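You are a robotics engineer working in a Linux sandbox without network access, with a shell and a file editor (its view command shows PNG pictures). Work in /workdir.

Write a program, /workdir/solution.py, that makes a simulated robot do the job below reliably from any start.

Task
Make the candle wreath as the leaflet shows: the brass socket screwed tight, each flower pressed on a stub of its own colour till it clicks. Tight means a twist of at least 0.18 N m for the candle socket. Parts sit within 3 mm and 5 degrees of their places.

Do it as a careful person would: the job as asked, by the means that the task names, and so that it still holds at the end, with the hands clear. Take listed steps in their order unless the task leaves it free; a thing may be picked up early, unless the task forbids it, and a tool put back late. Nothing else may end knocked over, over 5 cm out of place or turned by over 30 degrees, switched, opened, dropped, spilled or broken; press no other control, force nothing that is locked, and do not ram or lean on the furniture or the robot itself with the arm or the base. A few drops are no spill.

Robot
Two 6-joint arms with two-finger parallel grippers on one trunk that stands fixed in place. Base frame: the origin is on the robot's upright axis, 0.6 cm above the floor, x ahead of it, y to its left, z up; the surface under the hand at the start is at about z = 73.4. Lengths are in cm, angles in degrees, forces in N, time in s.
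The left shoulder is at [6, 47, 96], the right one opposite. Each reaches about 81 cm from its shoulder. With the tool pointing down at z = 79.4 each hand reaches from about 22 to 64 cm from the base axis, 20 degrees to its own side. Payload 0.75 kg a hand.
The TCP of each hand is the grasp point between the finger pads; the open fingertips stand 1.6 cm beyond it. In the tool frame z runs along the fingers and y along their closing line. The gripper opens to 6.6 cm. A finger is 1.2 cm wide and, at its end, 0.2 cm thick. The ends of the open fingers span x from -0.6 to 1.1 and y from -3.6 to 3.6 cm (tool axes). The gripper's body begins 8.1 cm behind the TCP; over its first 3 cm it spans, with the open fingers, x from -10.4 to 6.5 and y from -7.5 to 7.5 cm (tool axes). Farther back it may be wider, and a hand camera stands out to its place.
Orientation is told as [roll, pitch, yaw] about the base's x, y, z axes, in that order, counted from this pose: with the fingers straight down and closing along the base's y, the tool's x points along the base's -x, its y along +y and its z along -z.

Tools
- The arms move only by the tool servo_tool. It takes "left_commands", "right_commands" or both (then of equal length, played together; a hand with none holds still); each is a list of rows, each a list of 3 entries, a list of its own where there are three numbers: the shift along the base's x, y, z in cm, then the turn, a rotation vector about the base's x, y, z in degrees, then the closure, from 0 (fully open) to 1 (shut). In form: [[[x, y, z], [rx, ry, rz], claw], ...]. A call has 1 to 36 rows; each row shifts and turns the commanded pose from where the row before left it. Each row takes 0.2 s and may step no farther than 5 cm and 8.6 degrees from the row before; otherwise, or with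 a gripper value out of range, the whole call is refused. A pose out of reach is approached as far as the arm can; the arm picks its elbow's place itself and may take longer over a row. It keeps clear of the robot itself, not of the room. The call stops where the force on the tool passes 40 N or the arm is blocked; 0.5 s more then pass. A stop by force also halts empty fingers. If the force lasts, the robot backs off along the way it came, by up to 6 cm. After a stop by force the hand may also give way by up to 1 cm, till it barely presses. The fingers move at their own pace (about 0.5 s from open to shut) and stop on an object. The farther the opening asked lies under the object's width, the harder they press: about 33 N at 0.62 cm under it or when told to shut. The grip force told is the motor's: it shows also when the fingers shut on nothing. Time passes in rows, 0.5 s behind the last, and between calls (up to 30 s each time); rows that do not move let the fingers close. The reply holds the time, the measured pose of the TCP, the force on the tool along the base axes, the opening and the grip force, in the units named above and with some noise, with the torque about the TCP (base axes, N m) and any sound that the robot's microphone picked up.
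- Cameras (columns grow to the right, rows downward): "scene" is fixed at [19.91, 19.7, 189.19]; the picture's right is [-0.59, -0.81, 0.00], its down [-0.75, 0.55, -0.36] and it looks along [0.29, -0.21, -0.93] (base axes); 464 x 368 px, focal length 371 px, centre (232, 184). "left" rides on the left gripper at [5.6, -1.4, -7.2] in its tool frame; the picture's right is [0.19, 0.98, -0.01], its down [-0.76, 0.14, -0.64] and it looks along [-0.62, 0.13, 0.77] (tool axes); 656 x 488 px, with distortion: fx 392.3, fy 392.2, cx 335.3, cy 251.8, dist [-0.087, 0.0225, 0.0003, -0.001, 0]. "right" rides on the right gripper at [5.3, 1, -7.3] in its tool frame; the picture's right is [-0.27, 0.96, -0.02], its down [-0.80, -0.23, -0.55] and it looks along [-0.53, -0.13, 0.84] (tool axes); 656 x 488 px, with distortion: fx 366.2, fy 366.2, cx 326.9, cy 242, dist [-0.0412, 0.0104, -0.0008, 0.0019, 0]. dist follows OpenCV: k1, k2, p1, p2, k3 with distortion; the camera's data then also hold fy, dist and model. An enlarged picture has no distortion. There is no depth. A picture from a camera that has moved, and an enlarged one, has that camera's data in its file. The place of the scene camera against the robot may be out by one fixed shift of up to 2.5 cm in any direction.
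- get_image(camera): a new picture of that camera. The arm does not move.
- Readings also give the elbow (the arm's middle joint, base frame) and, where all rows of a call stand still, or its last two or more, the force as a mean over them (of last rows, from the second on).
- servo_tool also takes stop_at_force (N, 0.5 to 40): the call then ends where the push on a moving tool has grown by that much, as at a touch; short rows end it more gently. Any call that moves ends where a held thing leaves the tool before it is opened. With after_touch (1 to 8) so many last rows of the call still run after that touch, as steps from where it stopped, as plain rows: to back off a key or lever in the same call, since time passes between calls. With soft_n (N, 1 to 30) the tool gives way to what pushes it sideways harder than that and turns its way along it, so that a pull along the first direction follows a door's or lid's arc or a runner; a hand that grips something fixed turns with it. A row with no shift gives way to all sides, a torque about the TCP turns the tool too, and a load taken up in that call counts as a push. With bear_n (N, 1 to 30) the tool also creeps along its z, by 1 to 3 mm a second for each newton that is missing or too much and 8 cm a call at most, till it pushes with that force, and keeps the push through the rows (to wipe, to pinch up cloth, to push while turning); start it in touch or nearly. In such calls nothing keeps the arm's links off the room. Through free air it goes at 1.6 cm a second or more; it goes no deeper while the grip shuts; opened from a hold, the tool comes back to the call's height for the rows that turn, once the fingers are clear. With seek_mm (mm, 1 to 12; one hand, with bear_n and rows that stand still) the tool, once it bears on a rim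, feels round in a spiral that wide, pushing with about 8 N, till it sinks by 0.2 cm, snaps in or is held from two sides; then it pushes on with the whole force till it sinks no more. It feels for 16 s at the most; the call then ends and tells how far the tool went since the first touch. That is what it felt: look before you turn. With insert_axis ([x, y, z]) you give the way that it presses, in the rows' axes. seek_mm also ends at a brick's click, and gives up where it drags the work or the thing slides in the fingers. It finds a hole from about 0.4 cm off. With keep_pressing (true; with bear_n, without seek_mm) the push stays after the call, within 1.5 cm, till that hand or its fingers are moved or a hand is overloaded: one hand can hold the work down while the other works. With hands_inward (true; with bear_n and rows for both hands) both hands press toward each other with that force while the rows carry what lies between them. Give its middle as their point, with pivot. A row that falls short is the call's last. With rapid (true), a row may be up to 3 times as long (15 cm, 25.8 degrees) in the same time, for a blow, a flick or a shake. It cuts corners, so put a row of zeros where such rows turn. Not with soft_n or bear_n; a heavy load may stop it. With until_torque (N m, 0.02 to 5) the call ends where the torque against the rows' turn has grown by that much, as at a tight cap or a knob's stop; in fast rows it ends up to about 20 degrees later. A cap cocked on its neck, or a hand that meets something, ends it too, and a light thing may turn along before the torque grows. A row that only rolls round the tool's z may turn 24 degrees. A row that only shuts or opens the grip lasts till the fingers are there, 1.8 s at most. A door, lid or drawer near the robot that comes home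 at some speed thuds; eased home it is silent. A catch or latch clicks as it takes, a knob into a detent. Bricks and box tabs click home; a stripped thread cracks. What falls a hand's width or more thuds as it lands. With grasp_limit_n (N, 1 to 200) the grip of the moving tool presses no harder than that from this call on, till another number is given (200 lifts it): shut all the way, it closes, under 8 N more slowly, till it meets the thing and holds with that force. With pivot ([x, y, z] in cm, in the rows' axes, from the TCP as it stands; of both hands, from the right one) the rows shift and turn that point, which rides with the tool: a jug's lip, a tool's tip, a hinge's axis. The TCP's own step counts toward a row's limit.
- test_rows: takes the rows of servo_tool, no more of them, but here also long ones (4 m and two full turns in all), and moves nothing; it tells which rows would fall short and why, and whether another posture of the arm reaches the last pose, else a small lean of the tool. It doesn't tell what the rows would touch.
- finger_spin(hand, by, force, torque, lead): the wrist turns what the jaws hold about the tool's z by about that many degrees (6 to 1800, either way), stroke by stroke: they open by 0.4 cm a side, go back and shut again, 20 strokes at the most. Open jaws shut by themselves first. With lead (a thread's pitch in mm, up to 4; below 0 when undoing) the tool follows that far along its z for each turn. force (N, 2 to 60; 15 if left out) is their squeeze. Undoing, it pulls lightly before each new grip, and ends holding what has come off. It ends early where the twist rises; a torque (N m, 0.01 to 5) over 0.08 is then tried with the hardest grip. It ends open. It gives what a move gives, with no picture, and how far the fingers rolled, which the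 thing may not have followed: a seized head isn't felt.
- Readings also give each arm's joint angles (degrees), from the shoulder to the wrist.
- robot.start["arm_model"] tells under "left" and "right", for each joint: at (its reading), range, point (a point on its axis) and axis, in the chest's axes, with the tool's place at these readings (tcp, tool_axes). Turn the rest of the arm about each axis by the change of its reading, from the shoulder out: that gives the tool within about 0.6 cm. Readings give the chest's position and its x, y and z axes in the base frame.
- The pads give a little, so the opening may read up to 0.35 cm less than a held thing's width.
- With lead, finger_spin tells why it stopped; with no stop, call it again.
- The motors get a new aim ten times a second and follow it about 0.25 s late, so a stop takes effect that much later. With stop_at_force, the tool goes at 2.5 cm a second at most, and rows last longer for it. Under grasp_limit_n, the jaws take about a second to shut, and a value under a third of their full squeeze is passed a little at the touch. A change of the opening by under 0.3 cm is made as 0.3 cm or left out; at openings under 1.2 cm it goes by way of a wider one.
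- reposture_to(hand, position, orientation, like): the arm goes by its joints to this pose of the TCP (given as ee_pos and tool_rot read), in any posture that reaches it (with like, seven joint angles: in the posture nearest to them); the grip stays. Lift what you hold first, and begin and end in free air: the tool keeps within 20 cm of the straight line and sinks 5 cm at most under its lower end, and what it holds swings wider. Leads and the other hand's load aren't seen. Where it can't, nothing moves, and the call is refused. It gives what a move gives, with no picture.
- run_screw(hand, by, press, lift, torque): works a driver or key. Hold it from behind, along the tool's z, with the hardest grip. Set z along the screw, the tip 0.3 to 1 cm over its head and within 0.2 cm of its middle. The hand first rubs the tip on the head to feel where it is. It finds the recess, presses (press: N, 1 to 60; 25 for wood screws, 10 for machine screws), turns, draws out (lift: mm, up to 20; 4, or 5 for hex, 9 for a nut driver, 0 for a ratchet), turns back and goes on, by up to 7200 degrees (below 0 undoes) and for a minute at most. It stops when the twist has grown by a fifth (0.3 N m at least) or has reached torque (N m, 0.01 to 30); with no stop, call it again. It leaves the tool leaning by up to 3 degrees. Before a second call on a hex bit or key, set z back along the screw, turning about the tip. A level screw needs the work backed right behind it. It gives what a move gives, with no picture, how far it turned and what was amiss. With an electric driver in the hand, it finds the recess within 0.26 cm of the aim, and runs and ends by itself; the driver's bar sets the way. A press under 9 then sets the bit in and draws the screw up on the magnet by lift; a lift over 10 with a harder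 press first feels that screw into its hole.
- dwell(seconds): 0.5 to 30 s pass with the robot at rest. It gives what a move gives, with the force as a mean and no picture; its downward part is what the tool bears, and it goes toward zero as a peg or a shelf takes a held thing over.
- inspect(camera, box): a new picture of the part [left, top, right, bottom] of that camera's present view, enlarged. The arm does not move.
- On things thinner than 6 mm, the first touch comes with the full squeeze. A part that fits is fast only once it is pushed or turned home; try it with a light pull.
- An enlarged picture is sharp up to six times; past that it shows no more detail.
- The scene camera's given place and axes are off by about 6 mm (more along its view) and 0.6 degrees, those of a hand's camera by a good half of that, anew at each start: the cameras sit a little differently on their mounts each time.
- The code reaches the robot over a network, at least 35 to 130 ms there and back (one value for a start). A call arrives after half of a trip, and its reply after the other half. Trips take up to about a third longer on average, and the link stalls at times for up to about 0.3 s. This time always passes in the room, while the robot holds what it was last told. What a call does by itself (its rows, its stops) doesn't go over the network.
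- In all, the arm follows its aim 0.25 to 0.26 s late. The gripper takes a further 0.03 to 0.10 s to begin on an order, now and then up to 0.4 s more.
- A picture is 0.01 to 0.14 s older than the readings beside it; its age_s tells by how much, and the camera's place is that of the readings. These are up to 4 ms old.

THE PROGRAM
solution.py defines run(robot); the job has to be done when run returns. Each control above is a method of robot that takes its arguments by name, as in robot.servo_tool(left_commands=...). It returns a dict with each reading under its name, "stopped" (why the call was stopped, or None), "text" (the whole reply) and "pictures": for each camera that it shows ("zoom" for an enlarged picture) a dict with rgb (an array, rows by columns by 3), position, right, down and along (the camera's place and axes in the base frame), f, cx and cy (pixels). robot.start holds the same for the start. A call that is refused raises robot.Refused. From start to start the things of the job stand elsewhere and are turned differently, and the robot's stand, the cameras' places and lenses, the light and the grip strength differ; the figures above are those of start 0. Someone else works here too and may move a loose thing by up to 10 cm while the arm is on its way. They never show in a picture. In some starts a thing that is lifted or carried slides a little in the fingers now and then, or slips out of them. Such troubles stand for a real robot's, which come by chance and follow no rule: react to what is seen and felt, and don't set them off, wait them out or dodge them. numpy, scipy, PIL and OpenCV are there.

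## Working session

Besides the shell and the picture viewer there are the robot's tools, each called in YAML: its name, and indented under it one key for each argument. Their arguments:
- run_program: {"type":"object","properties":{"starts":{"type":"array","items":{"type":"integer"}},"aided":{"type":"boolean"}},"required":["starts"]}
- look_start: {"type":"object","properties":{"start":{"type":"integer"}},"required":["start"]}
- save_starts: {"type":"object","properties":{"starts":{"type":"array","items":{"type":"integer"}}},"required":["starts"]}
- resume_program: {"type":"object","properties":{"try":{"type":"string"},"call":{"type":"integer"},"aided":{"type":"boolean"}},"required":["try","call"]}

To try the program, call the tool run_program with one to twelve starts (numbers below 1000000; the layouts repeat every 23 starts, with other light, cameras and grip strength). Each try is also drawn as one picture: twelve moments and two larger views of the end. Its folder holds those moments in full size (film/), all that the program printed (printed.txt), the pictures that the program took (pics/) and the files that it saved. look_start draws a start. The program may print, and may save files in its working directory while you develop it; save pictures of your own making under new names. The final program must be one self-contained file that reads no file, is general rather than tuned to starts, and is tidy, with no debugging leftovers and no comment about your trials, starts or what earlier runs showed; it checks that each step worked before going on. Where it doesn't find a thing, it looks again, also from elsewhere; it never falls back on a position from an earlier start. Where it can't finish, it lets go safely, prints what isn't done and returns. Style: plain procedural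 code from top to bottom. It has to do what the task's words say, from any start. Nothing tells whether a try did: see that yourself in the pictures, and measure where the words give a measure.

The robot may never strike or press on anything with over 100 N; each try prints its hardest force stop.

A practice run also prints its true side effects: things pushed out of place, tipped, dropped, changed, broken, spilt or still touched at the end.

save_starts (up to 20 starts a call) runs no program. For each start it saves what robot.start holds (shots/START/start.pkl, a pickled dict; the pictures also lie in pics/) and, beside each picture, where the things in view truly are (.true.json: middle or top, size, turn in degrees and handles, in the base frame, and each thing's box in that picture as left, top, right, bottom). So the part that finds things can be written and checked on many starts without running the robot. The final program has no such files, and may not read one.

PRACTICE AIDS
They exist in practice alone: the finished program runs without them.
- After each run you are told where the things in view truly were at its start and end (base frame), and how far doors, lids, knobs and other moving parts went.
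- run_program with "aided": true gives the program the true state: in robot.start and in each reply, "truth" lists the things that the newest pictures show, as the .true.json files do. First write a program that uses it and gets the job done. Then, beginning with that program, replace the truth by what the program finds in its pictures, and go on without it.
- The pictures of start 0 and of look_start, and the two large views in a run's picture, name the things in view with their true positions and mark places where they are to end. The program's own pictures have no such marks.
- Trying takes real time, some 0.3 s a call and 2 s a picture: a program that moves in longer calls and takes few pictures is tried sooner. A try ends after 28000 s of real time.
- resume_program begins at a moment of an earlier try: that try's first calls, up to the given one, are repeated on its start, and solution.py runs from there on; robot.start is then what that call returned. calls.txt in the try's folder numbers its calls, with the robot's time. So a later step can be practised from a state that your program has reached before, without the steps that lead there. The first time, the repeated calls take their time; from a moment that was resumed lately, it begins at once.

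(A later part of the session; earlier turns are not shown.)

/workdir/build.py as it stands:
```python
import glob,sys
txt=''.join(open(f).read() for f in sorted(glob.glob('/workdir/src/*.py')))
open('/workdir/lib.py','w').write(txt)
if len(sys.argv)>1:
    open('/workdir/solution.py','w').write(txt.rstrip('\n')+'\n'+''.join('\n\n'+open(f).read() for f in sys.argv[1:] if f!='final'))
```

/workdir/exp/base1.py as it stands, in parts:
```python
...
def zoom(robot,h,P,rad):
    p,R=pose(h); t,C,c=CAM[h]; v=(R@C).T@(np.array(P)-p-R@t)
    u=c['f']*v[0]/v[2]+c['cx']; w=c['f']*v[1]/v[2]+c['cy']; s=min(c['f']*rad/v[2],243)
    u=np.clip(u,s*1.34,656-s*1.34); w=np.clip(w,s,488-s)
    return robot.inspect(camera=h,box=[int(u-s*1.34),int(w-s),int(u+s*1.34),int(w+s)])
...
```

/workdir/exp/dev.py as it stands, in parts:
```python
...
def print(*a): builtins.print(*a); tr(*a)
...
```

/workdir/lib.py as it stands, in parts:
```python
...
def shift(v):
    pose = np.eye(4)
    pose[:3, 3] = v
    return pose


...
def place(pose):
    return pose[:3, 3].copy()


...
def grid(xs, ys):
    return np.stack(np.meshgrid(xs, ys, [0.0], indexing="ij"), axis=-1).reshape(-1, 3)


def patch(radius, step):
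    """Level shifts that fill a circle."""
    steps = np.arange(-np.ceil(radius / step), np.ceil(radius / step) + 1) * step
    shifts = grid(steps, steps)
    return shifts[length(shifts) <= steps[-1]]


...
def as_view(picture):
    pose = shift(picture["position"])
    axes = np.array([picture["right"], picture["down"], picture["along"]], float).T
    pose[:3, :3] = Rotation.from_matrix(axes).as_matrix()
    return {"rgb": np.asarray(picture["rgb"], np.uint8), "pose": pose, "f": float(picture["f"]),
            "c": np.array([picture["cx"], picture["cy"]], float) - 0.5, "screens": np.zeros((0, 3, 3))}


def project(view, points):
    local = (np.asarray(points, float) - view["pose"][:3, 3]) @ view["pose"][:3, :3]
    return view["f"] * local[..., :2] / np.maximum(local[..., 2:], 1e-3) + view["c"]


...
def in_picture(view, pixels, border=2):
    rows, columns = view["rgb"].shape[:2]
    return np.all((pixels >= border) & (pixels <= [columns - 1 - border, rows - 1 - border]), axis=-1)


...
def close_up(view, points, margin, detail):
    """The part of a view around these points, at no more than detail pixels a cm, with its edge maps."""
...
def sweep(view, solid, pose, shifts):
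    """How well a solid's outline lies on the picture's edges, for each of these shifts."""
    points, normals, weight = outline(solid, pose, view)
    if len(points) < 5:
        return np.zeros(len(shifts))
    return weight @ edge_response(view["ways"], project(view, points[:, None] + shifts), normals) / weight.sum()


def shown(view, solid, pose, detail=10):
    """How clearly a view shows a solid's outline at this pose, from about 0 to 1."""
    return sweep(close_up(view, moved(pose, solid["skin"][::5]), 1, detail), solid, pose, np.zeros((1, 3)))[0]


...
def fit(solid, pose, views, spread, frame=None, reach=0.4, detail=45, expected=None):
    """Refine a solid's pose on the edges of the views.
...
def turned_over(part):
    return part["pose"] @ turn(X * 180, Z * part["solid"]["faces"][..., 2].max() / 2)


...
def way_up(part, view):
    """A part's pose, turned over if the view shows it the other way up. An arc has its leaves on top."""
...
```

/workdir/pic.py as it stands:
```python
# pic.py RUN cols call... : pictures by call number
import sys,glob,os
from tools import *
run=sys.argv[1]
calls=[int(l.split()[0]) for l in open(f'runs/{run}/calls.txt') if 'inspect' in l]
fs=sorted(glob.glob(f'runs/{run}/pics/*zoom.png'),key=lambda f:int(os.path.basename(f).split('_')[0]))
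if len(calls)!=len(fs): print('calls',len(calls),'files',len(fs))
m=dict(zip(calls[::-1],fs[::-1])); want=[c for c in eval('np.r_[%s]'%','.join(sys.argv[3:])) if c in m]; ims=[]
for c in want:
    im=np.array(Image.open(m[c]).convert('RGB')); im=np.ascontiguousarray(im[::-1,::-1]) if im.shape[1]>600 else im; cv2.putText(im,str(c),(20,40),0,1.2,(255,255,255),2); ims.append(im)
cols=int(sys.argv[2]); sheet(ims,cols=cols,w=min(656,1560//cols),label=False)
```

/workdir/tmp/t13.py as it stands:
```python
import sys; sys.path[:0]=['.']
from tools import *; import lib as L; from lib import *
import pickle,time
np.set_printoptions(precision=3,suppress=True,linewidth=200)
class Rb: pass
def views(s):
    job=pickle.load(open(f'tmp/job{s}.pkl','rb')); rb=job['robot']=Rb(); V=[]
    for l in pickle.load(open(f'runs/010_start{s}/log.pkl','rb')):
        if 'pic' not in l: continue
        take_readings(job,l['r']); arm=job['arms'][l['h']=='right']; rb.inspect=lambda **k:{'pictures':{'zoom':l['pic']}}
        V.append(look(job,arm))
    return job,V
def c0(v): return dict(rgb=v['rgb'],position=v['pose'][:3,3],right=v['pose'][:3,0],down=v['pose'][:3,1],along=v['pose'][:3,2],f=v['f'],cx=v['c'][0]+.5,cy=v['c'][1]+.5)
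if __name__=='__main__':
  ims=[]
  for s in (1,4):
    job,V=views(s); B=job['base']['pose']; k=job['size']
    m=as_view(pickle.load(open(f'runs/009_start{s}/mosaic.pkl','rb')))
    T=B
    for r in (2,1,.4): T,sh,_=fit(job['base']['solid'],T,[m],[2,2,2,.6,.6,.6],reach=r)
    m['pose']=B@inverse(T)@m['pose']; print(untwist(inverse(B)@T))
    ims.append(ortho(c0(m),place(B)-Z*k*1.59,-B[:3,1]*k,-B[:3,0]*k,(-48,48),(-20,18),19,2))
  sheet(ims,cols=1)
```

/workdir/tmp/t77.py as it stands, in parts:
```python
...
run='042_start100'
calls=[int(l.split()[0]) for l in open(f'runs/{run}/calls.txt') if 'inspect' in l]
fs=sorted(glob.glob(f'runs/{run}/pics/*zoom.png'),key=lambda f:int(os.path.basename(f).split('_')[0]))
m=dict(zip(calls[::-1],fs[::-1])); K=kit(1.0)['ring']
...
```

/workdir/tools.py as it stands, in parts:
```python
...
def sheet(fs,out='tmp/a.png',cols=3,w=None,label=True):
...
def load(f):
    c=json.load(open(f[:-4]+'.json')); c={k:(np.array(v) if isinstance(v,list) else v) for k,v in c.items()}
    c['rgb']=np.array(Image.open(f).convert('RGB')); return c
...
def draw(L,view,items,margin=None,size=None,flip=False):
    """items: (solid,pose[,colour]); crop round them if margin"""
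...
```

run_program:
  starts: [224,225,226,227,228,229,230,231,232,233,234,251]

```text
start 224: the program ran to its end; ended at 1535 s after 1034 calls; force stops 0; side effects: none; picture: runs/048_start224/film.png
truly, at the start (base frame, cm): leafy arc middle [66.2, 33.4, 75.7], turned 85.0 degrees; leafy arc middle [63.4, 19.7, 75.7], turned -86.0 degrees; leafy arc middle [74.4, -34.6, 74.6], turned 65.0 degrees; leafy arc middle [62.1, -35.6, 75.7], turned -46.0 degrees; brass drip ring middle [39.7, 29.4, 74.8], turned 148.0 degrees; battery candle middle [52.9, -42.7, 77.3], turned 50.0 degrees; clear chimney middle [46.5, -45.6, 78.5], turned -79.0 degrees; purple bow middle [50.1, 38.3, 75.2], turned 55.0 degrees; pink silk flower middle [34.7, 40.4, 75.1], turned 169.0 degrees; yellow silk flower middle [40.8, -27.1, 76.1], turned -122.0 degrees; pink silk flower middle [52.4, 47.3, 75.1], turned 119.0 degrees; yellow silk flower middle [55.1, -27.8, 76.1], turned 126.0 degrees; pink silk flower middle [54.5, 21.9, 76.1], turned 39.0 degrees; yellow silk flower middle [37.8, -33.4, 75.1], turned 104.0 degrees; pink silk flower middle [39.5, 17.3, 75.1], turned -112.0 degrees; yellow silk flower middle [54.9, -20.6, 76.1], turned 18.0 degrees
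truly, at the end (base frame, cm): leafy arc middle [48.5, 6.0, 77.1], turned 48.0 degrees; leafy arc middle [57.8, 6.2, 77.1], turned -44.0 degrees; leafy arc middle [48.7, -3.4, 77.1], turned 136.0 degrees; leafy arc middle [58.0, -3.2, 77.1], turned -134.0 degrees; brass drip ring middle [53.3, 1.3, 76.7], turned -106.0 degrees; battery candle middle [53.3, 1.4, 81.7], turned -173.0 degrees; clear chimney middle [53.2, 1.3, 81.2], turned -123.0 degrees; purple bow middle [42.9, 1.1, 78.5], turned 91.0 degrees; pink silk flower middle [46.4, -1.6, 79.7], turned -27.0 degrees; yellow silk flower middle [55.9, 8.3, 79.7], turned 2.0 degrees; pink silk flower middle [56.2, -5.5, 79.7], turned 148.0 degrees; yellow silk flower middle [50.5, -5.6, 79.7], turned 127.0 degrees; pink silk flower middle [60.0, 4.3, 79.7], turned 72.0 degrees; yellow silk flower middle [46.3, 4.0, 79.7], turned 59.0 degrees; pink silk flower middle [50.3, 8.1, 79.7], turned 173.0 degrees; yellow silk flower middle [60.2, -1.4, 79.7], turned -12.0 degrees
The wreath is done.

start 225: the program ran to its end; ended at 1398 s after 969 calls; force stops 0; side effects: none; picture: runs/048_start225/film.png
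truly, at the start (base frame, cm): leafy arc middle [72.4, 38.0, 76.0], turned -13.0 degrees; leafy arc middle [70.7, 23.2, 76.0], turned 66.0 degrees; leafy arc middle [61.4, -20.2, 76.0], turned -77.0 degrees; leafy arc middle [62.9, -45.4, 75.9], turned 110.0 degrees; brass drip ring middle [63.1, 31.7, 75.6], turned -162.0 degrees; battery candle middle [34.0, -29.7, 77.7], turned 51.0 degrees; clear chimney middle [43.7, -39.4, 80.0], turned -18.0 degrees; purple bow middle [43.5, 27.7, 75.6], turned 97.0 degrees; pink silk flower middle [56.0, 22.5, 76.5], turned -91.0 degrees; yellow silk flower middle [43.2, -26.5, 76.5], turned -104.0 degrees; pink silk flower middle [40.3, 15.9, 75.4], turned -95.0 degrees; yellow silk flower middle [45.6, 41.1, 76.5], turned 172.0 degrees; pink silk flower middle [37.7, -41.0, 76.5], turned 99.0 degrees; yellow silk flower middle [36.5, -14.6, 75.4], turned -29.0 degrees; pink silk flower middle [62.7, 42.6, 75.4], turned 65.0 degrees; yellow silk flower middle [34.3, -21.6, 75.4], turned 17.0 degrees
truly, at the end (base frame, cm): leafy arc middle [58.7, 5.5, 77.6], turned -52.0 degrees; leafy arc middle [47.9, -3.2, 77.6], turned 128.0 degrees; leafy arc middle [49.0, 6.5, 77.6], turned 39.0 degrees; leafy arc middle [57.6, -4.3, 77.6], turned -141.0 degrees; brass drip ring middle [53.3, 1.0, 77.1], turned 176.0 degrees; battery candle middle [53.3, 1.1, 82.3], turned -91.0 degrees; clear chimney middle [53.4, 1.0, 81.8], turned 93.0 degrees; purple bow middle [42.6, 2.3, 79.0], turned 84.0 degrees; pink silk flower middle [55.4, -6.4, 80.3], turned -145.0 degrees; yellow silk flower middle [49.5, -5.7, 80.3], turned -24.0 degrees; pink silk flower middle [51.2, 8.5, 80.3], turned -27.0 degrees; yellow silk flower middle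 [57.1, 7.9, 80.3], turned 64.0 degrees; pink silk flower middle [45.8, -1.1, 80.3], turned 92.0 degrees; yellow silk flower middle [60.1, -2.7, 80.3], turned -28.0 degrees; pink silk flower middle [60.8, 3.2, 80.3], turned 14.0 degrees; yellow silk flower middle [46.5, 4.8, 80.3], turned 131.0 degrees
The wreath is done.

start 226: the program ran to its end; ended at 1554 s after 1027 calls; force stops 0; side effects: none; picture: runs/048_start226/film.png
truly, at the start (base frame, cm): leafy arc middle [75.8, 37.4, 75.0], turned -75.0 degrees; leafy arc middle [65.2, 23.7, 76.0], turned -104.0 degrees; leafy arc middle [72.0, -28.0, 75.5], turned -158.0 degrees; leafy arc middle [63.1, -40.4, 75.6], turned -158.0 degrees; brass drip ring middle [48.2, 18.8, 75.6], turned 103.0 degrees; battery candle middle [49.8, -37.0, 78.7], turned 177.0 degrees; clear chimney middle [39.9, -40.9, 78.8], turned -61.0 degrees; purple bow middle [73.2, 26.4, 76.1], turned 7.0 degrees; pink silk flower middle [59.5, -27.4, 76.4], turned 36.0 degrees; yellow silk flower middle [40.3, -17.5, 76.4], turned -143.0 degrees; pink silk flower middle [39.0, 22.5, 75.4], turned -11.0 degrees; yellow silk flower middle [35.5, -27.7, 75.4], turned -61.0 degrees; pink silk flower middle [67.6, 42.0, 76.4], turned -135.0 degrees; yellow silk flower middle [36.6, 0.0, 75.4], turned -143.0 degrees; pink silk flower middle [55.0, 45.9, 75.4], turned 67.0 degrees; yellow silk flower middle [49.0, 33.1, 76.4], turned 53.0 degrees
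truly, at the end (base frame, cm): leafy arc middle [47.9, -0.1, 77.5], turned 134.0 degrees; leafy arc middle [57.4, 9.3, 77.5], turned -46.0 degrees; leafy arc middle [57.3, -0.1, 77.5], turned -135.0 degrees; leafy arc middle [48.0, 9.3, 77.5], turned 45.0 degrees; brass drip ring middle [52.7, 4.5, 77.0], turned 102.0 degrees; battery candle middle [52.6, 4.5, 82.0], turned 119.0 degrees; clear chimney middle [52.7, 4.5, 81.5], turned 94.0 degrees; purple bow middle [42.3, 4.7, 78.8], turned 89.0 degrees; pink silk flower middle [45.8, 1.8, 80.0], turned 87.0 degrees; yellow silk flower middle [49.7, -2.3, 80.0], turned -68.0 degrees; pink silk flower middle [49.9, 11.5, 80.0], turned -41.0 degrees; yellow silk flower middle [45.8, 7.5, 80.0], turned 60.0 degrees; pink silk flower middle [59.6, 7.3, 80.0], turned -163.0 degrees; yellow silk flower middle [59.5, 1.6, 80.0], turned 172.0 degrees; pink silk flower middle [55.4, -2.3, 80.0], turned -23.0 degrees; yellow silk flower middle [55.6, 11.4, 80.0], turned 112.0 degrees
The wreath is done.

start 227: the program ran to its end; ended at 1865 s after 1248 calls; force stops 0; side effects: none; picture: runs/048_start227/film.png
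truly, at the start (base frame, cm): leafy arc middle [61.4, 41.6, 75.9], turned 147.0 degrees; leafy arc middle [70.6, 27.1, 75.2], turned 79.0 degrees; leafy arc middle [67.6, -24.5, 76.3], turned 85.0 degrees; leafy arc middle [67.4, -39.4, 76.3], turned 102.0 degrees; brass drip ring middle [44.9, 15.7, 75.9], turned 178.0 degrees; battery candle middle [56.2, -22.1, 79.2], turned 133.0 degrees; clear chimney middle [59.3, -39.8, 80.4], turned -5.0 degrees; purple bow middle [39.2, 36.0, 75.9], turned -77.0 degrees; pink silk flower middle [51.6, 15.4, 76.8], turned -109.0 degrees; yellow silk flower middle [34.8, -27.9, 75.7], turned 21.0 degrees; pink silk flower middle [37.4, 23.0, 76.8], turned -179.0 degrees; yellow silk flower middle [44.5, 27.4, 76.8], turned 70.0 degrees; pink silk flower middle [36.6, 7.4, 75.7], turned 111.0 degrees; yellow silk flower middle [37.4, -13.2, 75.7], turned 31.0 degrees; pink silk flower middle [47.7, -30.1, 76.8], turned 163.0 degrees; yellow silk flower middle [49.3, -43.0, 76.8], turned 23.0 degrees
truly, at the end (base frame, cm): leafy arc middle [57.1, -0.9, 77.9], turned -39.0 degrees; leafy arc middle [47.2, -1.8, 77.9], turned 51.0 degrees; leafy arc middle [58.1, -10.8, 77.9], turned -130.0 degrees; leafy arc middle [48.2, -11.8, 77.9], turned 141.0 degrees; brass drip ring middle [52.6, -6.3, 77.4], turned 79.0 degrees; battery candle middle [52.6, -6.4, 82.7], turned 138.0 degrees; clear chimney middle [52.7, -6.3, 82.2], turned 105.0 degrees; purple bow middle [41.7, -7.4, 79.3], turned -84.0 degrees; pink silk flower middle [48.9, 0.6, 80.6], turned -103.0 degrees; yellow silk flower middle [45.1, -4.0, 80.6], turned 154.0 degrees; pink silk flower middle [45.7, -10.1, 80.6], turned -110.0 degrees; yellow silk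 flower middle [50.3, -13.9, 80.6], turned -56.0 degrees; pink silk flower middle [59.6, -2.6, 80.6], turned 88.0 degrees; yellow silk flower middle [54.9, 1.3, 80.6], turned -44.0 degrees; pink silk flower middle [56.4, -13.3, 80.6], turned 111.0 degrees; yellow silk flower middle [60.2, -8.6, 80.6], turned -1.0 degrees
Trying again: the bow is not where it was
The wreath is done.

start 228: the program ran to its end; ended at 1487 s after 1000 calls; force stops 0; side effects: none; picture: runs/048_start228/film.png
truly, at the start (base frame, cm): leafy arc middle [68.9, 35.8, 75.1], turned 86.0 degrees; leafy arc middle [64.4, 15.9, 75.1], turned 122.0 degrees; leafy arc middle [63.9, -22.9, 75.1], turned 122.0 degrees; leafy arc middle [67.9, -35.1, 75.1], turned 117.0 degrees; brass drip ring middle [42.9, 17.4, 74.7], turned -56.0 degrees; battery candle middle [38.3, -9.1, 76.8], turned -41.0 degrees; clear chimney middle [46.4, -38.0, 79.0], turned 170.0 degrees; purple bow middle [55.7, 44.3, 75.2], turned -66.0 degrees; pink silk flower middle [36.8, 33.3, 74.5], turned 170.0 degrees; yellow silk flower middle [63.7, -40.2, 75.6], turned 109.0 degrees; pink silk flower middle [50.6, 36.4, 75.6], turned -9.0 degrees; yellow silk flower middle [39.8, -29.5, 74.5], turned 177.0 degrees; pink silk flower middle [72.7, 23.8, 74.5], turned 154.0 degrees; yellow silk flower middle [38.6, -16.3, 74.5], turned -155.0 degrees; pink silk flower middle [61.7, 42.5, 74.5], turned -79.0 degrees; yellow silk flower middle [46.0, -28.5, 75.6], turned 134.0 degrees
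truly, at the end (base frame, cm): leafy arc middle [58.5, 0.5, 76.6], turned -45.0 degrees; leafy arc middle [49.2, 0.3, 76.6], turned 46.0 degrees; leafy arc middle [58.6, -8.9, 76.6], turned -134.0 degrees; leafy arc middle [49.3, -9.0, 76.6], turned 136.0 degrees; brass drip ring middle [53.9, -4.2, 76.2], turned -38.0 degrees; battery candle middle [53.9, -4.2, 81.1], turned -130.0 degrees; clear chimney middle [54.0, -4.2, 80.6], turned 142.0 degrees; purple bow middle [43.6, -4.4, 77.9], turned 91.0 degrees; pink silk flower middle [47.1, -7.2, 79.2], turned 36.0 degrees; yellow silk flower middle [60.8, -7.0, 79.2], turned 109.0 degrees; pink silk flower middle [56.8, -11.1, 79.2], turned -126.0 degrees; yellow silk flower middle [47.0, -1.5, 79.2], turned -94.0 degrees; pink silk flower middle [60.7, -1.3, 79.2], turned 138.0 degrees; yellow silk flower middle [51.1, -11.2, 79.2], turned 160.0 degrees; pink silk flower middle [51.0, 2.6, 79.2], turned -151.0 degrees; yellow silk flower middle [56.7, 2.6, 79.2], turned -120.0 degrees
Trying again: the socket is not where it was
The wreath is done.

start 229: the program ran to its end; ended at 1508 s after 1039 calls; force stops 0; side effects: none; picture: runs/048_start229/film.png
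truly, at the start (base frame, cm): leafy arc middle [73.5, 42.0, 76.1], turned 32.0 degrees; leafy arc middle [66.2, 20.8, 76.6], turned -74.0 degrees; leafy arc middle [65.2, -17.1, 76.6], turned 75.0 degrees; leafy arc middle [71.6, -33.7, 76.6], turned 13.0 degrees; brass drip ring middle [30.3, 19.4, 75.1], turned -173.0 degrees; battery candle middle [61.0, -27.3, 79.4], turned 122.0 degrees; clear chimney middle [34.8, -25.2, 76.9], turned -93.0 degrees; purple bow middle [41.5, 39.8, 76.1], turned 116.0 degrees; pink silk flower middle [39.4, 14.0, 76.0], turned -27.0 degrees; yellow silk flower middle [44.1, -13.6, 77.0], turned 66.0 degrees; pink silk flower middle [49.4, 34.6, 77.0], turned -17.0 degrees; yellow silk flower middle [54.5, 42.8, 77.0], turned -175.0 degrees; pink silk flower middle [60.1, 50.9, 76.0], turned 98.0 degrees; yellow silk flower middle [51.2, -41.8, 76.0], turned 157.0 degrees; pink silk flower middle [50.1, -23.6, 77.0], turned -96.0 degrees; yellow silk flower middle [61.1, -34.8, 77.0], turned 120.0 degrees
truly, at the end (base frame, cm): leafy arc middle [49.9, 9.3, 78.1], turned 48.0 degrees; leafy arc middle [59.6, 9.7, 78.1], turned -42.0 degrees; leafy arc middle [50.4, -0.4, 78.1], turned 138.0 degrees; leafy arc middle [60.1, 0.0, 78.1], turned -132.0 degrees; brass drip ring middle [55.0, 4.5, 77.7], turned -171.0 degrees; battery candle middle [55.0, 4.6, 82.8], turned 109.0 degrees; clear chimney middle [55.1, 4.6, 82.3], turned -18.0 degrees; purple bow middle [44.3, 4.1, 79.5], turned 92.0 degrees; pink silk flower middle [51.7, 11.6, 80.8], turned -92.0 degrees; yellow silk flower middle [57.6, 11.9, 80.8], turned 143.0 degrees; pink silk flower middle [58.3, -2.4, 80.8], turned 13.0 degrees; yellow silk flower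 middle [62.3, 2.0, 80.8], turned 89.0 degrees; pink silk flower middle [62.0, 7.9, 80.8], turned 101.0 degrees; yellow silk flower middle [47.7, 7.2, 80.8], turned 131.0 degrees; pink silk flower middle [48.0, 1.3, 80.8], turned -11.0 degrees; yellow silk flower middle [52.4, -2.7, 80.8], turned 147.0 degrees
Trying again: the socket is not where it was
The wreath is done.

start 230: the program ran to its end; ended at 1402 s after 977 calls; force stops 0; side effects: none; picture: runs/048_start230/film.png
truly, at the start (base frame, cm): leafy arc middle [68.5, 41.7, 75.2], turned 121.0 degrees; leafy arc middle [62.1, 20.5, 75.6], turned -134.0 degrees; leafy arc middle [67.9, -24.6, 75.6], turned -17.0 degrees; leafy arc middle [73.6, -40.1, 74.5], turned 86.0 degrees; brass drip ring middle [42.0, 24.7, 75.1], turned 8.0 degrees; battery candle middle [36.6, -6.1, 77.3], turned 55.0 degrees; clear chimney middle [48.9, -27.3, 79.5], turned 79.0 degrees; purple bow middle [47.0, 31.5, 76.8], turned -97.0 degrees; pink silk flower middle [37.4, 10.6, 75.0], turned -128.0 degrees; yellow silk flower middle [38.9, -34.2, 75.0], turned -61.0 degrees; pink silk flower middle [57.4, -39.5, 76.0], turned 176.0 degrees; yellow silk flower middle [39.1, -17.6, 75.0], turned 48.0 degrees; pink silk flower middle [48.3, -36.0, 76.0], turned -27.0 degrees; yellow silk flower middle [39.6, 40.6, 76.0], turned 148.0 degrees; pink silk flower middle [50.9, 46.4, 75.0], turned 167.0 degrees; yellow silk flower middle [56.4, 23.9, 76.0], turned -147.0 degrees
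truly, at the end (base frame, cm): leafy arc middle [46.8, 7.4, 77.1], turned 53.0 degrees; leafy arc middle [57.5, -1.0, 77.1], turned -128.0 degrees; leafy arc middle [56.3, 8.6, 77.1], turned -39.0 degrees; leafy arc middle [47.9, -2.2, 77.1], turned 142.0 degrees; brass drip ring middle [52.2, 3.1, 76.7], turned 0.0 degrees; battery candle middle [52.2, 3.2, 81.8], turned 85.0 degrees; clear chimney middle [52.2, 3.1, 81.3], turned -153.0 degrees; purple bow middle [41.6, 1.9, 78.5], turned -83.0 degrees; pink silk flower middle [48.4, 9.9, 79.8], turned -4.0 degrees; yellow silk flower middle [44.8, 5.2, 79.8], turned 64.0 degrees; pink silk flower middle [55.9, -3.5, 79.8], turned -178.0 degrees; yellow silk flower middle [50.1, -4.2, 79.8], turned -1.0 degrees; pink silk flower middle [45.5, -0.6, 79.8], turned -36.0 degrees; yellow silk flower middle [54.2, 10.6, 79.8], turned 66.0 degrees; pink silk flower middle [58.9, 6.9, 79.8], turned 67.0 degrees; yellow silk flower middle [59.6, 1.1, 79.8], turned 170.0 degrees
The wreath is done.

start 231: the program ran to its end; ended at 1709 s after 1217 calls; force stops 1, the hardest at 80 N; side effects: none; picture: runs/048_start231/film.png
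truly, at the start (base frame, cm): leafy arc middle [77.5, 39.7, 76.8], turned 103.0 degrees; leafy arc middle [74.2, 22.3, 76.8], turned -48.0 degrees; leafy arc middle [69.0, -11.7, 76.8], turned -46.0 degrees; leafy arc middle [70.7, -34.1, 76.8], turned 9.0 degrees; brass drip ring middle [36.4, 25.5, 75.3], turned -32.0 degrees; battery candle middle [44.9, 0.9, 78.6], turned -93.0 degrees; clear chimney middle [47.2, -33.5, 80.9], turned 58.0 degrees; purple bow middle [60.1, 50.3, 76.4], turned -80.0 degrees; pink silk flower middle [51.8, 44.2, 77.3], turned 20.0 degrees; yellow silk flower middle [59.5, 27.0, 77.3], turned 175.0 degrees; pink silk flower middle [47.7, 22.5, 76.2], turned 173.0 degrees; yellow silk flower middle [48.3, -8.7, 77.3], turned -46.0 degrees; pink silk flower middle [52.9, -21.0, 77.3], turned 162.0 degrees; yellow silk flower middle [57.5, -38.7, 76.2], turned 171.0 degrees; pink silk flower middle [72.7, 52.2, 76.2], turned -10.0 degrees; yellow silk flower middle [44.9, -28.1, 77.3], turned 56.0 degrees
truly, at the end (base frame, cm): leafy arc middle [56.9, 14.7, 78.4], turned 43.0 degrees; leafy arc middle [66.8, 14.3, 78.4], turned -47.0 degrees; leafy arc middle [56.6, 4.7, 78.4], turned 132.0 degrees; leafy arc middle [66.4, 4.5, 78.4], turned -137.0 degrees; brass drip ring middle [61.7, 9.5, 78.0], turned -38.0 degrees; battery candle middle [61.7, 9.5, 83.2], turned -110.0 degrees; clear chimney middle [61.8, 9.4, 82.7], turned 158.0 degrees; purple bow middle [50.8, 9.9, 79.8], turned -92.0 degrees; pink silk flower middle [64.4, 2.2, 81.1], turned -69.0 degrees; yellow silk flower middle [64.9, 16.7, 81.1], turned 67.0 degrees; pink silk flower middle [58.9, 16.9, 81.1], turned -80.0 degrees; yellow silk flower middle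 [68.8, 6.3, 81.1], turned -47.0 degrees; pink silk flower middle [54.3, 6.8, 81.1], turned 114.0 degrees; yellow silk flower middle [58.4, 2.4, 81.1], turned -28.0 degrees; pink silk flower middle [69.0, 12.3, 81.1], turned -25.0 degrees; yellow silk flower middle [54.5, 12.8, 81.1], turned 140.0 degrees
Trying again: the bow is not where it was
The wreath is done.

start 232: the program ran to its end; ended at 1537 s after 1038 calls; force stops 0; side effects: none; picture: runs/048_start232/film.png
truly, at the start (base frame, cm): leafy arc middle [38.8, 28.4, 76.0], turned 88.0 degrees; leafy arc middle [72.9, 17.8, 76.1], turned 45.0 degrees; leafy arc middle [58.1, -34.0, 76.6], turned 70.0 degrees; leafy arc middle [62.8, -51.3, 76.6], turned 132.0 degrees; brass drip ring middle [48.8, 14.8, 76.1], turned -172.0 degrees; battery candle middle [32.3, -25.9, 78.3], turned -147.0 degrees; clear chimney middle [35.9, -43.1, 80.6], turned 120.0 degrees; purple bow middle [51.8, 28.9, 76.1], turned 125.0 degrees; pink silk flower middle [39.0, -36.0, 77.1], turned -42.0 degrees; yellow silk flower middle [61.0, 8.7, 77.1], turned 73.0 degrees; pink silk flower middle [36.8, -1.1, 76.0], turned -76.0 degrees; yellow silk flower middle [35.2, -18.6, 76.0], turned -143.0 degrees; pink silk flower middle [63.2, 28.3, 77.1], turned 153.0 degrees; yellow silk flower middle [32.9, -55.1, 76.0], turned 155.0 degrees; pink silk flower middle [62.9, 20.3, 77.1], turned -128.0 degrees; yellow silk flower middle [45.0, -53.2, 77.1], turned 172.0 degrees
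truly, at the end (base frame, cm): leafy arc middle [55.1, -7.0, 78.1], turned -49.0 degrees; leafy arc middle [44.5, -15.9, 78.1], turned 131.0 degrees; leafy arc middle [45.3, -6.1, 78.1], turned 42.0 degrees; leafy arc middle [54.3, -16.7, 78.1], turned -140.0 degrees; brass drip ring middle [49.9, -11.4, 77.7], turned -104.0 degrees; battery candle middle [49.8, -11.5, 82.9], turned -153.0 degrees; clear chimney middle [50.0, -11.4, 82.4], turned 143.0 degrees; purple bow middle [39.0, -10.5, 79.6], turned 85.0 degrees; pink silk flower middle [52.2, -18.9, 80.9], turned 32.0 degrees; yellow silk flower middle [42.8, -7.9, 80.9], turned 54.0 degrees; pink silk flower middle [57.3, -9.0, 80.9], turned -142.0 degrees; yellow silk flower middle [46.3, -18.4, 80.9], turned -84.0 degrees; pink silk flower middle [47.4, -4.0, 80.9], turned 118.0 degrees; yellow silk flower middle [53.4, -4.4, 80.9], turned 117.0 degrees; pink silk flower middle [42.4, -13.8, 80.9], turned 28.0 degrees; yellow silk flower middle [56.8, -15.0, 80.9], turned -61.0 degrees
Trying again: the arc is not where it was
The wreath is done.

start 233: the program ran to its end; ended at 1438 s after 1008 calls; force stops 0; side effects: none; picture: runs/048_start233/film.png
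truly, at the start (base frame, cm): leafy arc middle [54.5, 46.4, 76.6], turned 52.0 degrees; leafy arc middle [49.4, 30.8, 76.6], turned -17.0 degrees; leafy arc middle [66.7, -16.3, 76.6], turned 102.0 degrees; leafy arc middle [65.7, -29.5, 76.6], turned 14.0 degrees; brass drip ring middle [34.8, 17.5, 75.1], turned 119.0 degrees; battery candle middle [46.5, -27.5, 79.5], turned -157.0 degrees; clear chimney middle [36.1, -30.4, 79.7], turned 150.0 degrees; purple bow middle [60.2, 25.9, 76.2], turned 72.0 degrees; pink silk flower middle [67.0, 44.1, 77.1], turned -91.0 degrees; yellow silk flower middle [39.1, -1.9, 76.0], turned 29.0 degrees; pink silk flower middle [45.7, -37.8, 77.1], turned -60.0 degrees; yellow silk flower middle [38.1, -13.6, 76.0], turned 176.0 degrees; pink silk flower middle [39.5, 41.3, 76.0], turned -56.0 degrees; yellow silk flower middle [47.0, 45.1, 77.1], turned 126.0 degrees; pink silk flower middle [77.3, 40.5, 76.0], turned 176.0 degrees; yellow silk flower middle [54.2, -24.6, 77.1], turned 64.0 degrees
truly, at the end (base frame, cm): leafy arc middle [59.4, 0.4, 78.2], turned -135.0 degrees; leafy arc middle [59.4, 10.5, 78.2], turned -45.0 degrees; leafy arc middle [49.3, 0.4, 78.2], turned 134.0 degrees; leafy arc middle [49.4, 10.6, 78.2], turned 45.0 degrees; brass drip ring middle [54.5, 5.4, 77.8], turned 134.0 degrees; battery candle middle [54.4, 5.4, 83.1], turned -37.0 degrees; clear chimney middle [54.5, 5.4, 82.6], turned -25.0 degrees; purple bow middle [43.3, 5.5, 79.7], turned 89.0 degrees; pink silk flower middle [61.8, 8.4, 81.0], turned -132.0 degrees; yellow silk flower middle [61.7, 2.3, 81.0], turned 74.0 degrees; pink silk flower middle [47.0, 2.4, 81.0], turned -72.0 degrees; yellow silk flower middle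 [47.0, 8.5, 81.0], turned 144.0 degrees; pink silk flower middle [57.4, -2.0, 81.0], turned -175.0 degrees; yellow silk flower middle [57.5, 12.8, 81.0], turned 34.0 degrees; pink silk flower middle [51.4, 12.8, 81.0], turned 55.0 degrees; yellow silk flower middle [51.3, -2.0, 81.0], turned 57.0 degrees
The wreath is done.

start 234: the program ran to its end; ended at 1442 s after 1032 calls; force stops 0; side effects: none; picture: runs/048_start234/film.png
truly, at the start (base frame, cm): leafy arc middle [47.9, 34.1, 75.9], turned 180.0 degrees; leafy arc middle [61.9, 8.6, 77.0], turned -124.0 degrees; leafy arc middle [60.9, -29.9, 77.0], turned -91.0 degrees; leafy arc middle [66.8, -43.9, 77.0], turned 141.0 degrees; brass drip ring middle [45.8, 14.6, 76.5], turned -29.0 degrees; battery candle middle [36.4, -42.0, 78.6], turned 36.0 degrees; clear chimney middle [45.2, -44.4, 80.9], turned 90.0 degrees; purple bow middle [61.0, 34.3, 77.1], turned -79.0 degrees; pink silk flower middle [41.7, -31.9, 77.4], turned 80.0 degrees; yellow silk flower middle [36.5, -4.7, 76.4], turned -54.0 degrees; pink silk flower middle [38.8, 25.8, 76.4], turned 0.0 degrees; yellow silk flower middle [50.8, -32.1, 77.4], turned 115.0 degrees; pink silk flower middle [71.4, 30.2, 76.4], turned -136.0 degrees; yellow silk flower middle [49.2, -55.5, 76.4], turned 63.0 degrees; pink silk flower middle [69.7, 19.0, 76.4], turned -22.0 degrees; yellow silk flower middle [49.6, 8.6, 77.4], turned -30.0 degrees
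truly, at the end (base frame, cm): leafy arc middle [46.4, -6.7, 78.5], turned 44.0 degrees; leafy arc middle [46.1, -16.1, 78.5], turned 133.0 degrees; leafy arc middle [55.9, -7.0, 78.5], turned -46.0 degrees; leafy arc middle [55.5, -16.4, 78.5], turned -137.0 degrees; brass drip ring middle [51.1, -11.5, 78.0], turned -63.0 degrees; battery candle middle [51.0, -11.5, 83.1], turned 64.0 degrees; clear chimney middle [51.1, -11.5, 82.6], turned 136.0 degrees; purple bow middle [40.6, -11.2, 79.8], turned -91.0 degrees; pink silk flower middle [58.1, -8.9, 81.1], turned 153.0 degrees; yellow silk flower middle [57.9, -14.7, 81.1], turned -25.0 degrees; pink silk flower middle [53.7, -18.6, 81.1], turned -41.0 degrees; yellow silk flower middle [54.1, -4.7, 81.1], turned -173.0 degrees; pink silk flower middle [48.3, -4.5, 81.1], turned 174.0 degrees; yellow silk flower middle [47.9, -18.4, 81.1], turned 102.0 degrees; pink silk flower middle [44.0, -14.2, 81.1], turned -52.0 degrees; yellow silk flower middle [44.1, -8.5, 81.1], turned -3.0 degrees
The wreath is done.

start 251: the program ran to its end; ended at 4638 s after 1855 calls; force stops 0; side effects: none; picture: runs/048_start251/film.png
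truly, at the start (base frame, cm): leafy arc middle [68.9, 35.8, 75.1], turned 86.0 degrees; leafy arc middle [64.4, 15.9, 75.1], turned 122.0 degrees; leafy arc middle [63.9, -22.9, 75.1], turned 122.0 degrees; leafy arc middle [67.9, -35.1, 75.1], turned 117.0 degrees; brass drip ring middle [42.9, 17.4, 74.7], turned -56.0 degrees; battery candle middle [38.3, -9.1, 76.8], turned -41.0 degrees; clear chimney middle [46.4, -38.0, 79.0], turned 170.0 degrees; purple bow middle [55.7, 44.3, 75.2], turned -66.0 degrees; pink silk flower middle [36.8, 33.3, 74.5], turned 170.0 degrees; yellow silk flower middle [63.7, -40.2, 75.6], turned 109.0 degrees; pink silk flower middle [50.6, 36.4, 75.6], turned -9.0 degrees; yellow silk flower middle [39.9, -29.5, 74.5], turned 177.0 degrees; pink silk flower middle [72.7, 23.8, 74.5], turned 154.0 degrees; yellow silk flower middle [38.6, -16.3, 74.5], turned -155.0 degrees; pink silk flower middle [61.7, 42.5, 74.5], turned -79.0 degrees; yellow silk flower middle [46.0, -28.5, 75.6], turned 134.0 degrees
truly, at the end (base frame, cm): leafy arc middle [68.9, 35.8, 75.1], turned 86.0 degrees; leafy arc middle [64.4, 15.9, 75.1], turned 122.0 degrees; leafy arc middle [63.9, -22.9, 75.1], turned 122.0 degrees; leafy arc middle [67.9, -35.1, 75.1], turned 117.0 degrees; brass drip ring middle [28.7, 24.6, 73.7], turned -51.0 degrees; battery candle middle [38.3, -9.1, 76.8], turned -41.0 degrees; clear chimney middle [46.4, -38.0, 79.0], turned 170.0 degrees; purple bow middle [55.7, 44.3, 75.2], turned -66.0 degrees; pink silk flower middle [34.2, 33.6, 74.5], turned 146.0 degrees; yellow silk flower middle [63.7, -40.2, 75.6], turned 109.0 degrees; pink silk flower middle [50.6, 36.4, 75.6], turned -9.0 degrees; yellow silk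 flower middle [39.9, -29.5, 74.5], turned 177.0 degrees; pink silk flower middle [72.7, 23.8, 74.5], turned 154.0 degrees; yellow silk flower middle [38.6, -16.3, 74.5], turned -155.0 degrees; pink silk flower middle [61.7, 42.5, 74.5], turned -79.0 degrees; yellow silk flower middle [46.0, -28.5, 75.6], turned 134.0 degrees
Trying again: the ring is not where it was
Trying again: the ring cannot be brought into a fit grip
Trying again: the ring cannot be brought into a fit grip
Trying again: the ring cannot be brought into a fit grip
Trying again: the ring cannot be brought into a fit grip
Trying again: the ring cannot be brought into a fit grip
Trying again: the ring cannot be brought into a fit grip
Trying again: the ring cannot be brought into a fit grip
Stopped: the ring could not be fitted. Not done: ring, socket, arc, arc, arc, arc, pink flower, pink flower, pink flower, pink flower, yellow flower, yellow flower, yellow flower, yellow flower, bow, candle, chimney.
```

```bash
cd /workdir && cat tmp/cl.py && python3 tmp/cl.py 048_start251 60 260; ls runs/048_start251/pics | wc -l
```

```text
import sys
L=[l.split() for l in open(f'runs/{sys.argv[1]}/calls.txt')]
s=''
for l in L[int(sys.argv[2])-1:int(sys.argv[3])]:
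    s+=('\n%s@%s:'%(l[0],l[1]) if int(l[0])%50==0 else ' ' if int(l[0])%10==0 else '')+{'servo_tool':'.','inspect':'I'}.get(l[3],l[3])+(' '.join(l[4:]))
print(s)
 IIIII.I.I. ....I.I... .......I.I ..........
100@199.0:.I..I.IIII IIIIIIIIII I.I.....II IIIIIIIIII III.I.I...
150@301.0:..I.I..... ....I.I... ..I.I..... ....I.I... ..I.I.....
200@416.1:....I.I... ..I.I..... ....I.I... ..I.I..... ....I.I...
250@565.8:..I.I..... .
1010
```

View /workdir/runs/048_start251/film.png

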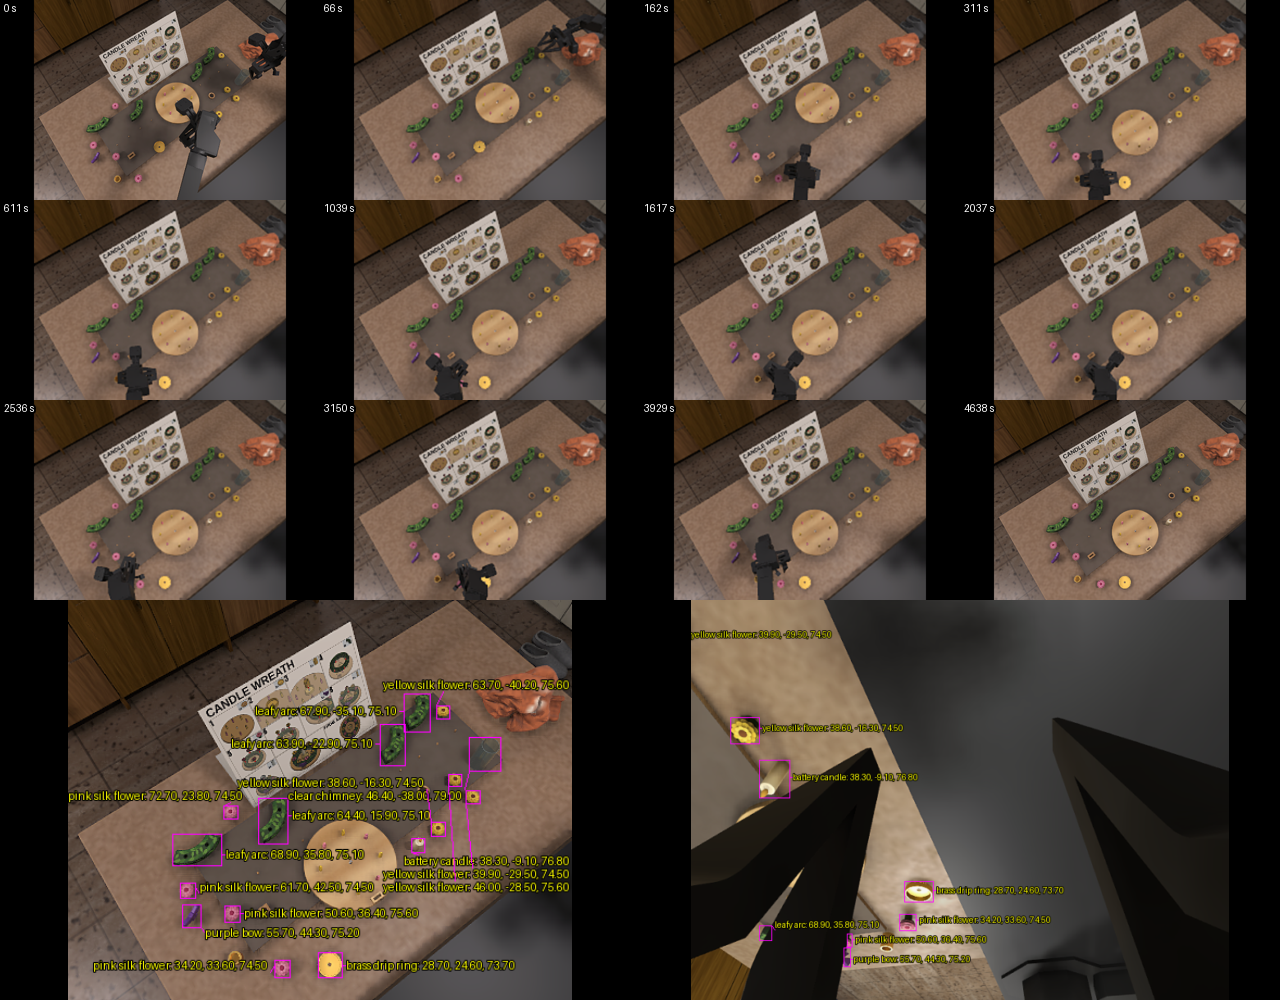

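```bash
cd /workdir && python3 pic.py 048_start251 4 66 68 74 76 87 89 101 104 106 121 123 144 146 152 154 164 166 172 174 184 186 && echo
```

```text
(no output)
```

View /workdir/tmp/a.png

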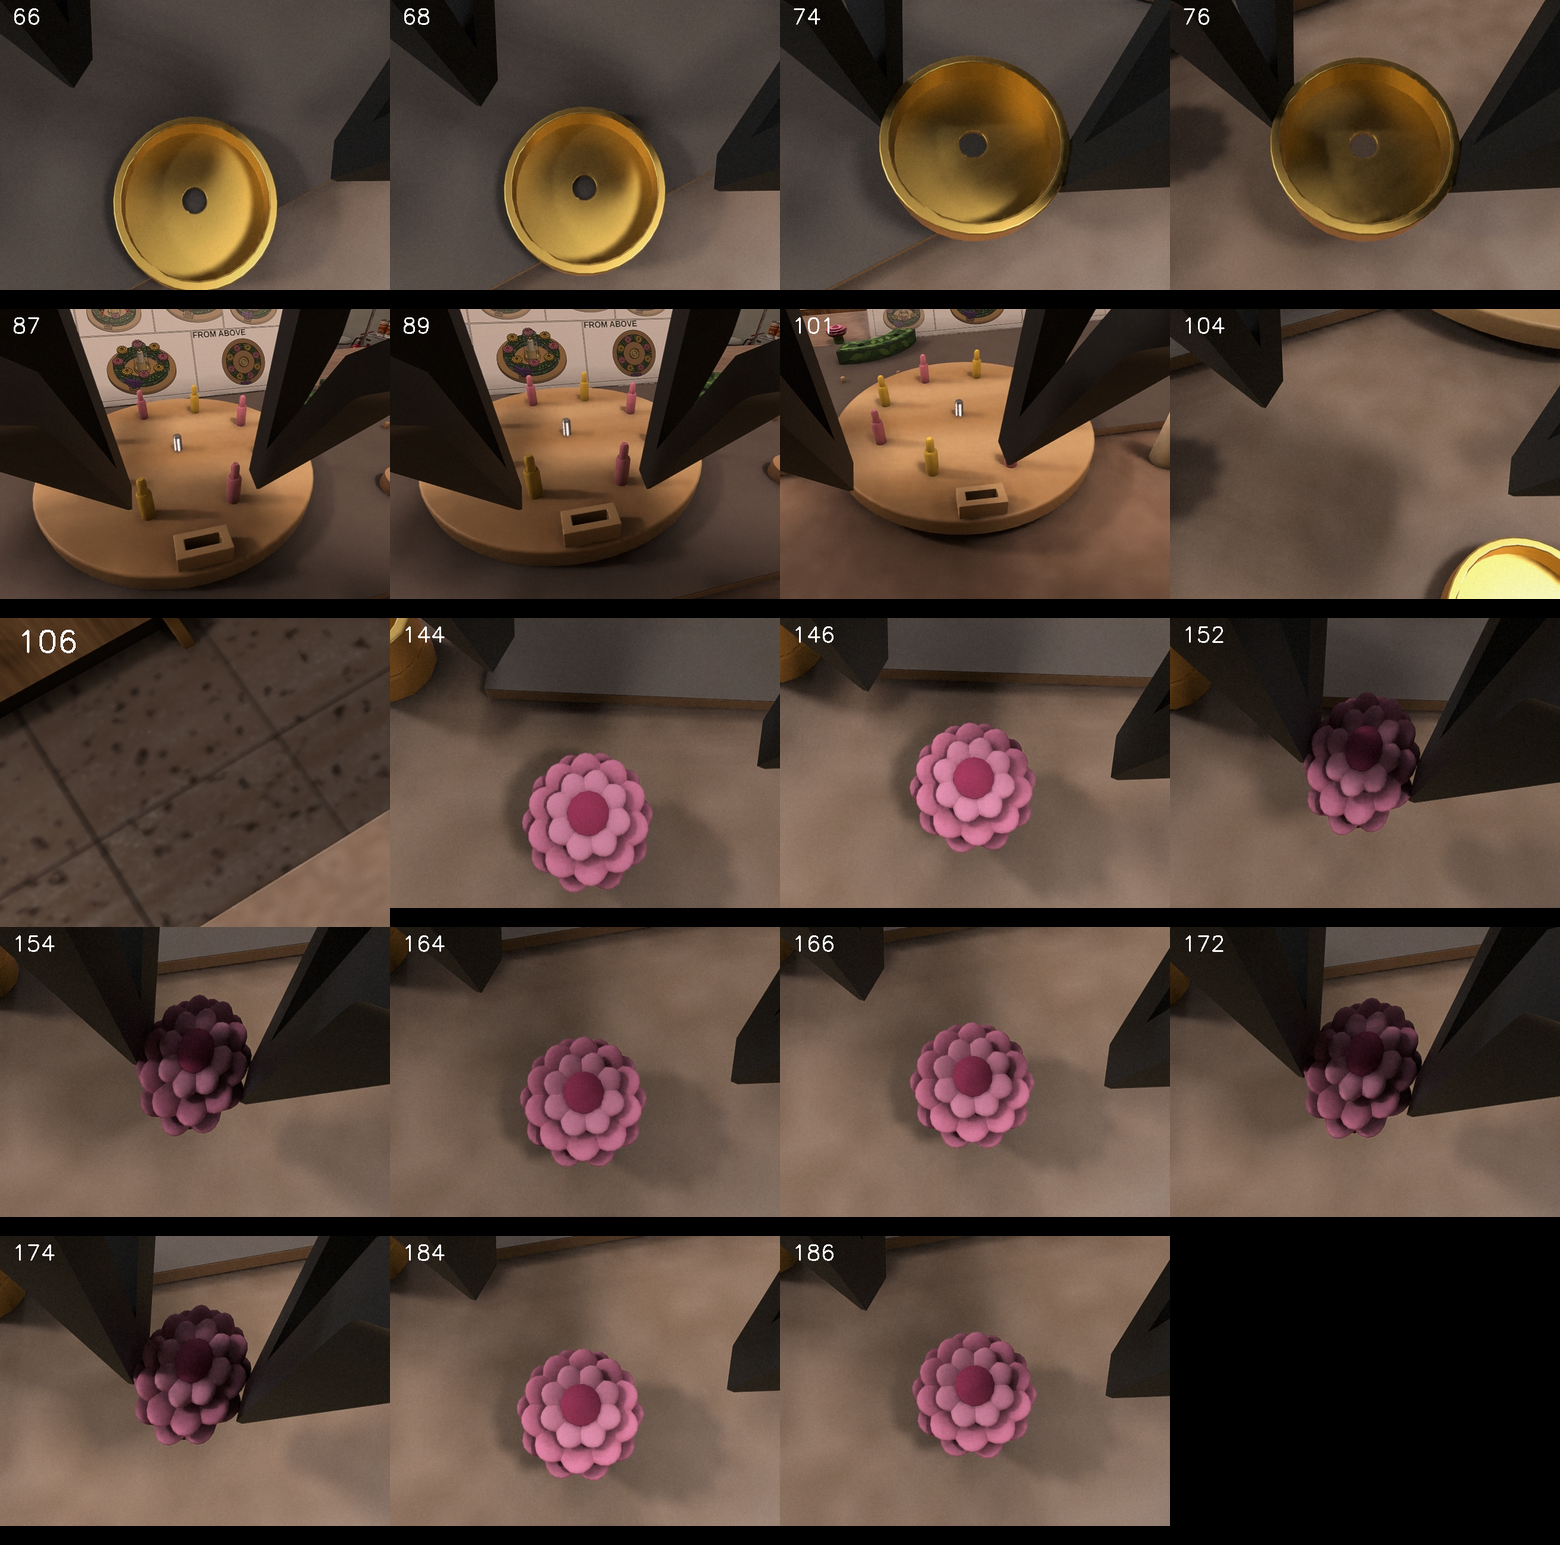

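```bash
cd /workdir && cat tmp/vw.py; python3 build.py >/dev/null; cat > tmp/t80.py <<'E'
import sys,glob,os
sys.path.insert(0,'.')
from tools import *
import lib as L
run='048_start251'
calls=[int(l.split()[0]) for l in open(f'runs/{run}/calls.txt') if 'inspect' in l]
fs=sorted(glob.glob(f'runs/{run}/pics/*zoom.png'),key=lambda f:int(os.path.basename(f).split('_')[0]))
m=dict(zip(calls,fs)); print(len(calls),len(fs))
kit=L.kit(0.925); ims=[]
for c in [*range(106,143)]:
    if c not in m: continue
    v=dict(L.as_view(load(m[c])),screens=np.zeros((0,3,3)))
    if c==122: ims.append(np.ascontiguousarray(v['rgb'][::-1,::-1])); continue
    best=None
    for P in L.grid(np.arange(24,34,.25),np.arange(18,30,.25))[:1]:
        pass
    P=np.array([28.7,24.6,73.1])
    if not L.in_picture(v,L.project(v,P),-30): continue
    sh=L.patch(6,0.15); near=L.close_up(v,P+sh,3,9)
    s=L.sweep(near,kit['ring']['solid'],L.shift(P),sh); pose=L.shift(P+sh[s.argmax()])
    pose=L.fit(kit['ring']['solid'],pose,[v],[.5,.5,0,0,0,0])[0]
    part=dict(kit['ring'],pose=pose)
    print(c,L.place(pose).round(1),'shown up',L.shown(v,part['solid'],pose),'over',L.shown(v,part['solid'],L.turned_over(part)),'way_up z',L.way_up(part,v)[2,2])
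    ims.append(draw(L,v,[(part['solid'],pose)][:0] or [(dict(part['solid'],edge=part['solid']['edge'][:1],one=part['solid']['one'][:1],two=part['solid']['two'][:1],sharp=part['solid']['sharp'][:1],span=part['solid']['span'][:1]),pose)],margin=4))
sheet(ims,cols=3,w=400,label=False)
E
python3 tmp/t80.py
```

```text
import sys; sys.path[:0]=['.','tmp']
from t13 import *
def views(run):
    f=open(f'runs/{run}/views.pkl','rb')
    while True:
        try: v=pickle.load(f)
        except EOFError: return
        yield v
def dec(v): return dict(v,rgb=cv2.imdecode(v['rgb'],1))
def jobof(run,k):
    job,n=pickle.load(open(f'runs/{run}/s{k}.pkl','rb')); job['kit']=kit(job['size']); job['board']['rim']=board_slab(.3)['edge']*job['size']
    for p in job['things'][3:]: p.update(job['kit'][p['kind']],pose=p['pose'])
    return job
502 502
112 [34.7 26.  73.1] shown up 0.06365711953925145 over 0.040249558167564266 way_up z 0.9999999999736379
116 [24.4 21.2 73.1] shown up 0.896137296806384 over 0.9864500942704406 way_up z 1.000000000610878
134 [27.1 24.6 73.1] shown up 0.9392018524946555 over 0.9414938438239414 way_up z 1.0000000000009674
138 [26.9 24.4 73.1] shown up 0.8422840842579229 over 0.8413576715509067 way_up z 1.000000000362215
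```

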